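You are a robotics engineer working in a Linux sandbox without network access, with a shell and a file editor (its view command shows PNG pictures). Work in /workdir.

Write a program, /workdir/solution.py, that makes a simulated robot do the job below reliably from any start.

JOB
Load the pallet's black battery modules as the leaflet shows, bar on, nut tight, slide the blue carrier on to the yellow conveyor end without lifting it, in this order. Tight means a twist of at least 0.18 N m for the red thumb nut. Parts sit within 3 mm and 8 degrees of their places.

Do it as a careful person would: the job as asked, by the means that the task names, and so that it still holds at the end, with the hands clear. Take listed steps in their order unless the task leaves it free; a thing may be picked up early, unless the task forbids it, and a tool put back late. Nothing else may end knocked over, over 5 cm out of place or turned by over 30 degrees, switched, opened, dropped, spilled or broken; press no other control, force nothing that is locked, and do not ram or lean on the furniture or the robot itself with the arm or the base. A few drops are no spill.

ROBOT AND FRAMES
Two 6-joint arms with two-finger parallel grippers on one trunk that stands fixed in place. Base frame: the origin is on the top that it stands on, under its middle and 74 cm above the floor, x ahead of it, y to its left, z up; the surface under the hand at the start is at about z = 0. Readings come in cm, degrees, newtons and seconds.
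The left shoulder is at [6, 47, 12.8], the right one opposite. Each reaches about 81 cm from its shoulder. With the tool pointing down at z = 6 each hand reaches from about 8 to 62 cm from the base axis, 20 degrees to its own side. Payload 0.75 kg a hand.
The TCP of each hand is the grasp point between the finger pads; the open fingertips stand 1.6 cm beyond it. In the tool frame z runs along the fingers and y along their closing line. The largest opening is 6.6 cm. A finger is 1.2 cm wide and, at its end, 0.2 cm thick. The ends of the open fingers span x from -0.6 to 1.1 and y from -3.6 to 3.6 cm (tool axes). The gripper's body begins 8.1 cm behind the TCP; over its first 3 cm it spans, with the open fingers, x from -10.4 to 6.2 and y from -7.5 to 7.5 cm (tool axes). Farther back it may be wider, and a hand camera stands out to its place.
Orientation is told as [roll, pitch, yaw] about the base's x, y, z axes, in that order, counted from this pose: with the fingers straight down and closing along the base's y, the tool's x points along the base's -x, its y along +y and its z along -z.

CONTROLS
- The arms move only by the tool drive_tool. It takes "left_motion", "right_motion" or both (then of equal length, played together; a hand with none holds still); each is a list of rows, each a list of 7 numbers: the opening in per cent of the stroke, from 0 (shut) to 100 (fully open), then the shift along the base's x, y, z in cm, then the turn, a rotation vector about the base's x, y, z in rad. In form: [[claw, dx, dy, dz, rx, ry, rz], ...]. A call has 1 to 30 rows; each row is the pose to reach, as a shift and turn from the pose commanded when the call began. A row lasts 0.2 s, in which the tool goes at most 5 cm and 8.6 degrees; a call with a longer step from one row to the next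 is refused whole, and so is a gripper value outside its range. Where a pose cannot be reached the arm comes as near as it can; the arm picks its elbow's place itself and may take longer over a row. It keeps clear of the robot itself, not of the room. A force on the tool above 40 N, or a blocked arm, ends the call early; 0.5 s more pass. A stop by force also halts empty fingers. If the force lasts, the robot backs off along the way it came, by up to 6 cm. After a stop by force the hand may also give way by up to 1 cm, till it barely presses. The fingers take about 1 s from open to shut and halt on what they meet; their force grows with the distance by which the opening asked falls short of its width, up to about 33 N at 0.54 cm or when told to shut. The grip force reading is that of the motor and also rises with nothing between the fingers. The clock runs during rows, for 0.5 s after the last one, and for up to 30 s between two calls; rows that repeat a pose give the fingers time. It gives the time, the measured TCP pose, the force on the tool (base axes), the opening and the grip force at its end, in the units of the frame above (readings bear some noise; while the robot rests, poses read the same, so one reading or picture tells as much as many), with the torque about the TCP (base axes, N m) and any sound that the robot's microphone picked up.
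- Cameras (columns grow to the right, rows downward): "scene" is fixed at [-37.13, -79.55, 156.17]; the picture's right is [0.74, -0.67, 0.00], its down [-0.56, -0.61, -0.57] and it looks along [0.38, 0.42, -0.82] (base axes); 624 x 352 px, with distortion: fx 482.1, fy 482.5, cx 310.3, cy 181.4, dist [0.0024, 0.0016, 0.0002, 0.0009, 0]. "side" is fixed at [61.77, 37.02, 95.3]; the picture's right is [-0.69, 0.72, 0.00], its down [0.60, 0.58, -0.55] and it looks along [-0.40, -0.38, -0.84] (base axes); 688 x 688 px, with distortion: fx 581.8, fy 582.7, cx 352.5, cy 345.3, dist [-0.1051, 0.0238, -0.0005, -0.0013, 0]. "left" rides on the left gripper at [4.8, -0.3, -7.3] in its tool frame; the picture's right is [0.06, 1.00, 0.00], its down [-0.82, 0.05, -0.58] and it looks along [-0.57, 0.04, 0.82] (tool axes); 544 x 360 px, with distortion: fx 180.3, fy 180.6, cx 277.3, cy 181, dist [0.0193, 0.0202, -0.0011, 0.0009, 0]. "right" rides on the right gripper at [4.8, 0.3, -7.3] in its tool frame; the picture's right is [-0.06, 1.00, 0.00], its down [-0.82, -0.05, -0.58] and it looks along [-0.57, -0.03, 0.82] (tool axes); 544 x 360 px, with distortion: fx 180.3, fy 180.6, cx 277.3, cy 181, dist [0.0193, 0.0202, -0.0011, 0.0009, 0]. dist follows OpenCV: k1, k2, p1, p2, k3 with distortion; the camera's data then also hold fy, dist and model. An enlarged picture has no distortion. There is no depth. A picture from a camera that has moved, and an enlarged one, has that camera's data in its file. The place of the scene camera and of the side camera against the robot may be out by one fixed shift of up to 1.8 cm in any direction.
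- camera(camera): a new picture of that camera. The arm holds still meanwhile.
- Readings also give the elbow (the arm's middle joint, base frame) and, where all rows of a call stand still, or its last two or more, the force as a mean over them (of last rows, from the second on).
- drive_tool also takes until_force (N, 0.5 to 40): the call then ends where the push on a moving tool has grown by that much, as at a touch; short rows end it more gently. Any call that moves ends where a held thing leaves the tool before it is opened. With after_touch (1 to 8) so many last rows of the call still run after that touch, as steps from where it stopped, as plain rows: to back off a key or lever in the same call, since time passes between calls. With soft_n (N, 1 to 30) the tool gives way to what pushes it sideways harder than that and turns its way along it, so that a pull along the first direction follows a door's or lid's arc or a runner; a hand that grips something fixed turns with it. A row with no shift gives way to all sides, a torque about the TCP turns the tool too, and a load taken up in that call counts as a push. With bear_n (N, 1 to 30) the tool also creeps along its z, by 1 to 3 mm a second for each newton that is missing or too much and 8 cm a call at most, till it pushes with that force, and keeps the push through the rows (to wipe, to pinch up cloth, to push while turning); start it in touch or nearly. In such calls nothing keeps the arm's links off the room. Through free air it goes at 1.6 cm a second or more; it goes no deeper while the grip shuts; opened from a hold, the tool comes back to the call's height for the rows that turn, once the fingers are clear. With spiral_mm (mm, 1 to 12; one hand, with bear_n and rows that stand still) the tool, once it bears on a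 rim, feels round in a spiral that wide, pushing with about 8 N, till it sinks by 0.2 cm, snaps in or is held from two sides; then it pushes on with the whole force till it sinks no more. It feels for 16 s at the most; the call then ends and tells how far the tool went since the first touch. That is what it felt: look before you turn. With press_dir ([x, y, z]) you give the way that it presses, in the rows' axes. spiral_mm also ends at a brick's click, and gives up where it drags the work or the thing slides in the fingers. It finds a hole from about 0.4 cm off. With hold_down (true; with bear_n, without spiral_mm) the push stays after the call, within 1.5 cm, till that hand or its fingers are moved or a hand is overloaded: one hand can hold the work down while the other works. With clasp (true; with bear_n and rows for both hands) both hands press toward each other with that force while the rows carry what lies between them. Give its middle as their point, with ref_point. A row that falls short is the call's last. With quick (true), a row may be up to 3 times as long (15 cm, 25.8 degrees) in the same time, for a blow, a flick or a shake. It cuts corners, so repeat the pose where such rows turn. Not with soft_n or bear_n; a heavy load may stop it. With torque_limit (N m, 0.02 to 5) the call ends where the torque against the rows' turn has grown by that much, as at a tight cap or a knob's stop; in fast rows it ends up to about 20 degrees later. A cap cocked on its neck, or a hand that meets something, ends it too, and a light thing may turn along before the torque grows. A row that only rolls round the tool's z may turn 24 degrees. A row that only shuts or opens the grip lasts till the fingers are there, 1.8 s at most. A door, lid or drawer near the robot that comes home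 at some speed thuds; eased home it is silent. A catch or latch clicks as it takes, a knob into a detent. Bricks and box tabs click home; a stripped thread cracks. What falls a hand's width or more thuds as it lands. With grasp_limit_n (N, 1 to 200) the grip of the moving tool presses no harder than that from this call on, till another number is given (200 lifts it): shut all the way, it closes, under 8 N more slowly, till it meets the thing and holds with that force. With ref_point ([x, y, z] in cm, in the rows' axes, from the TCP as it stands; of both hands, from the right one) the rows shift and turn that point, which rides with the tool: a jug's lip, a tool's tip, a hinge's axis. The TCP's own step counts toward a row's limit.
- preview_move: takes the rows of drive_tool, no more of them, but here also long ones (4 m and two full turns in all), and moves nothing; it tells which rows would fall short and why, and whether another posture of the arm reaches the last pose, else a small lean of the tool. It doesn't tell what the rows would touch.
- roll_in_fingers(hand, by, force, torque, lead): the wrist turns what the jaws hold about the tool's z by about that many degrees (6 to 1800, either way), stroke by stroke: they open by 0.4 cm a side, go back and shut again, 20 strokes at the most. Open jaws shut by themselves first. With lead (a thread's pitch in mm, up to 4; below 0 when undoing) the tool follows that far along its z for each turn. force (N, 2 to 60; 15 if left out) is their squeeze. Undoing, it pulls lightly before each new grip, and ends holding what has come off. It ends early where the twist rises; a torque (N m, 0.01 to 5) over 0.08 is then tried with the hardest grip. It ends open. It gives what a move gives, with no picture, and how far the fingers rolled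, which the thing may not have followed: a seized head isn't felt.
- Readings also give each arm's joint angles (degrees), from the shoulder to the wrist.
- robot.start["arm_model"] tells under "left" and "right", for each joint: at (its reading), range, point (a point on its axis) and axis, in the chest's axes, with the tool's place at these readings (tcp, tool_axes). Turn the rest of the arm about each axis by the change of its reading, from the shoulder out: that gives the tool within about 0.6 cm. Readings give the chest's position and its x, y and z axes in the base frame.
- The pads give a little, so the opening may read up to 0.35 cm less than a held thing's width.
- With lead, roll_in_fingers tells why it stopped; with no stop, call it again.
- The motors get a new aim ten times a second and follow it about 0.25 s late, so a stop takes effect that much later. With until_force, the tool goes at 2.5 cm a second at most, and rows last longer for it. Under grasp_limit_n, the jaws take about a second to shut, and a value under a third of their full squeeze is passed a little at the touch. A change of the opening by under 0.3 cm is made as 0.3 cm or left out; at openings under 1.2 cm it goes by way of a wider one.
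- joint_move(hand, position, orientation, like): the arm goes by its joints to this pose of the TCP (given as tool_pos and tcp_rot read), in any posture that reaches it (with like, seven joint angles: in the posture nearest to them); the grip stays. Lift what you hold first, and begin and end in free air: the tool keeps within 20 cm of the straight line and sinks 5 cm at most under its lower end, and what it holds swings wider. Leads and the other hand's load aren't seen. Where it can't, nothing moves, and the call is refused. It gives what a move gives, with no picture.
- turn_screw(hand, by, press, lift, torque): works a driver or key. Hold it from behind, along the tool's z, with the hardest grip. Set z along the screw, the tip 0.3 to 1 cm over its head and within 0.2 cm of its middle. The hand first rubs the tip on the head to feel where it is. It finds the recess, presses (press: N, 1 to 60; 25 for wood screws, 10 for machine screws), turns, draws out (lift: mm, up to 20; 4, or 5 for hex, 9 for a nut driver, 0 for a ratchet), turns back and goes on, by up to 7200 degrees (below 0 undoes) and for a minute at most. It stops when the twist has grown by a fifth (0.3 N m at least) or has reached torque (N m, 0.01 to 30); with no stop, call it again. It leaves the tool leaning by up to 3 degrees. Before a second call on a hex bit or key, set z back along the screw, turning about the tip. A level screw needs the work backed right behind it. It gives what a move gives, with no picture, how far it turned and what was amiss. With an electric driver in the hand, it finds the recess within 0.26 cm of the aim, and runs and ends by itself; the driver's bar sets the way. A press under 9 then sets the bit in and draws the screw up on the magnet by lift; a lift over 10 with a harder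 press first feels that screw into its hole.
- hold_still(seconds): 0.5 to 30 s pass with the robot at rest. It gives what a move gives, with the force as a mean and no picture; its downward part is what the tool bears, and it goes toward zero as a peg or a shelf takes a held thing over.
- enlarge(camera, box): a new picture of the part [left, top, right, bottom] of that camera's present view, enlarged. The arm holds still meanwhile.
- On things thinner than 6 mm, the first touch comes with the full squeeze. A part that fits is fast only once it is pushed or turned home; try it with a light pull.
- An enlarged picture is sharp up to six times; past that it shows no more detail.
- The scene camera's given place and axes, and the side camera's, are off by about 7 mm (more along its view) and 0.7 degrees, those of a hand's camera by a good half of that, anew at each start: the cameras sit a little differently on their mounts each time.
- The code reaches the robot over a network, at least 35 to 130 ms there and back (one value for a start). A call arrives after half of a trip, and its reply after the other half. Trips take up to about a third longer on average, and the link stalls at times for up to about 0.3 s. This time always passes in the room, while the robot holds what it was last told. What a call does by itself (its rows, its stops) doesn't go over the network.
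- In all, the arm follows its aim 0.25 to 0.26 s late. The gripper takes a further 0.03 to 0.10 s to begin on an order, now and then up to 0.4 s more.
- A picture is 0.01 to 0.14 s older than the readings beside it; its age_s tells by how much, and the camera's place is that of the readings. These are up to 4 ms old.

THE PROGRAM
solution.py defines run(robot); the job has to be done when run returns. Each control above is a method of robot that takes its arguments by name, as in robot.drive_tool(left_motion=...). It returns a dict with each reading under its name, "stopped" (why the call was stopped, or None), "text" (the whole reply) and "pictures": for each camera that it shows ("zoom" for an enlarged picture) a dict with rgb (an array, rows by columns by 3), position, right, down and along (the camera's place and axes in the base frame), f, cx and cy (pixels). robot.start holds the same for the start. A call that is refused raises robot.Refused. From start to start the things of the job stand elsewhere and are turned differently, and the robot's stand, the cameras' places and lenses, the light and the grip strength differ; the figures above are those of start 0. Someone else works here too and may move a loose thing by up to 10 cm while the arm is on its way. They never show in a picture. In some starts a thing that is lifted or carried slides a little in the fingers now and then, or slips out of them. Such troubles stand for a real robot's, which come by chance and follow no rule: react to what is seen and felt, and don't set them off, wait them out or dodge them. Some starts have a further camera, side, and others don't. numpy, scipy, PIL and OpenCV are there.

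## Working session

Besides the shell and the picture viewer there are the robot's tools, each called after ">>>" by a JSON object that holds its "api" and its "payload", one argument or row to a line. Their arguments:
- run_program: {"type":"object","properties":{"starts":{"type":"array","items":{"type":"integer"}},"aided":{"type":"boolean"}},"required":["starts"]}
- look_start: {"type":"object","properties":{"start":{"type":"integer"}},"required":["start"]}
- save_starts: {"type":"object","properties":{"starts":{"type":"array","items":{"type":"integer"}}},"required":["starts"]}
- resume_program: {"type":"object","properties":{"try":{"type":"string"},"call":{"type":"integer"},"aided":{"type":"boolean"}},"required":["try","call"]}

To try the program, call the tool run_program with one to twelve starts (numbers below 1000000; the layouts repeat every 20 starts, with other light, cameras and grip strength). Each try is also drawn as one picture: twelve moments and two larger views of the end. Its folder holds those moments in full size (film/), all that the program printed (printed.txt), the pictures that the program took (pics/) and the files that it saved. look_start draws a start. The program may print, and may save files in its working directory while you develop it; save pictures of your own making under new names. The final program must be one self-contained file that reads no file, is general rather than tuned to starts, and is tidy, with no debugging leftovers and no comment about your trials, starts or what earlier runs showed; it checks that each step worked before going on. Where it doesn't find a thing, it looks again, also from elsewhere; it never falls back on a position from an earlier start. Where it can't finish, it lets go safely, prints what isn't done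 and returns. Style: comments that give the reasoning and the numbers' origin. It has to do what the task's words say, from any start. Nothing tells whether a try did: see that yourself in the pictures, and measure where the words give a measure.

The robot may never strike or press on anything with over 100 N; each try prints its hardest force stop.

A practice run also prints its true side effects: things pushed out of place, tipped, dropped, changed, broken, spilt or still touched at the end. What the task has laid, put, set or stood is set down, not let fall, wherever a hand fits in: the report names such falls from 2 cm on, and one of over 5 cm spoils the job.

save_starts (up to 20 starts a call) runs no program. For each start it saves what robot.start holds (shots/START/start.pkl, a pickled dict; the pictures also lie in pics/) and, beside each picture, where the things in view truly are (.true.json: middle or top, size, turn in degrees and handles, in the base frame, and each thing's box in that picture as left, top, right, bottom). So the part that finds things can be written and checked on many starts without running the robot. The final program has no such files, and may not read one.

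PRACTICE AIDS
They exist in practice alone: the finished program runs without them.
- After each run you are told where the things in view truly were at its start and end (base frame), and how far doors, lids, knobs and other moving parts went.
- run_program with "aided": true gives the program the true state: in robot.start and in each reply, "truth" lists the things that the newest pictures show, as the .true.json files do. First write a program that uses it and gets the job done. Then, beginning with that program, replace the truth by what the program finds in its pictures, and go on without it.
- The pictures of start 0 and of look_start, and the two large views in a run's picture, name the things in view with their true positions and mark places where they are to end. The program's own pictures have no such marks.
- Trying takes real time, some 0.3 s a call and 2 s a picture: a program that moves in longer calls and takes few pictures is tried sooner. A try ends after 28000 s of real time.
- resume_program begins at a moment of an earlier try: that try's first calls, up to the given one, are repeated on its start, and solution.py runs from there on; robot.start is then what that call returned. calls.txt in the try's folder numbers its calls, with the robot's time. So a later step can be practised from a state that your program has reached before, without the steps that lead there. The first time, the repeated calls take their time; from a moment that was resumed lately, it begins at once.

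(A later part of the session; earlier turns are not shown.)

View /workdir/runs/048_start224/film.png

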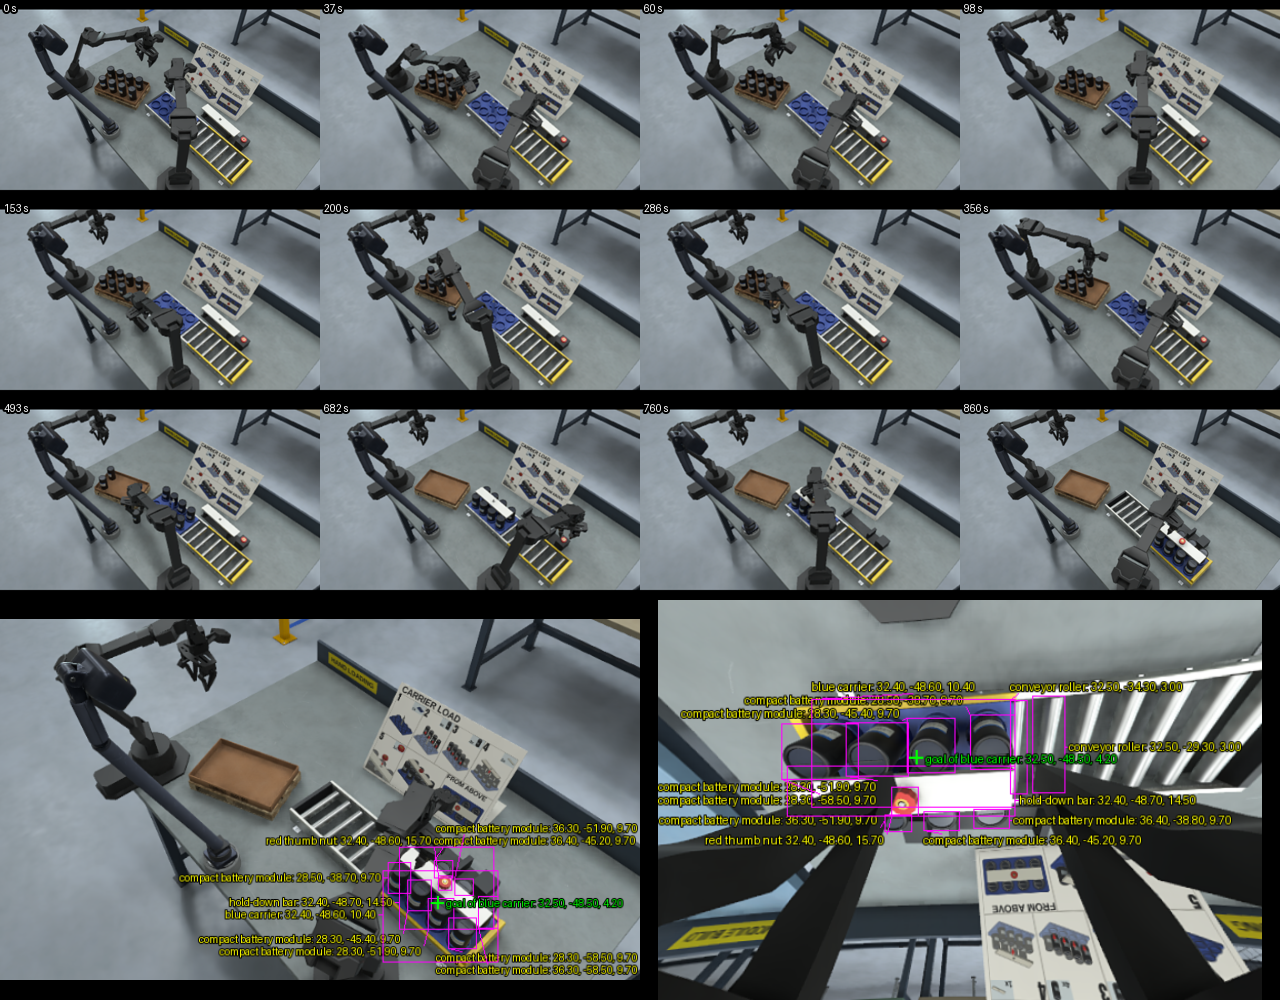

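```bash
cd /workdir && md5sum solution.py runs/04[4-8]_start*/solution.py 2>/dev/null | awk '{print $1}' | sort | uniq -c; grep -nE "open\(|pickle|truth|DEV|TODO|sleep" solution.py; echo "slips:"; grep -c "slipped out" runs/04[4-8]_start*/printed.txt | grep -v ":0"; grep -ho "tight with [0-9.]*" runs/04[4-8]_start*/printed.txt | sort | uniq -c; grep -h "^The module\|^The bar\|^The nut:\|^The carrier:\|Stopped" runs/04[4-8]_start*/printed.txt | sort | uniq -c
```

```text
     21 fce765635600d2b504d37da07c9e6283
slips:
runs/044_start205/printed.txt:2
runs/044_start208/printed.txt:1
runs/045_start209/printed.txt:1
runs/045_start211/printed.txt:1
runs/046_start213/printed.txt:2
runs/046_start215/printed.txt:2
runs/048_start224/printed.txt:1
      7 tight with 0.27
      7 tight with 0.28
      3 tight with 0.29
      1 tight with 0.30
      2 tight with 0.31
      1 The module: it is no longer where it was.
      1 The module: it sits askew in the fingers.
     10 The module: it slipped out of the fingers.
```

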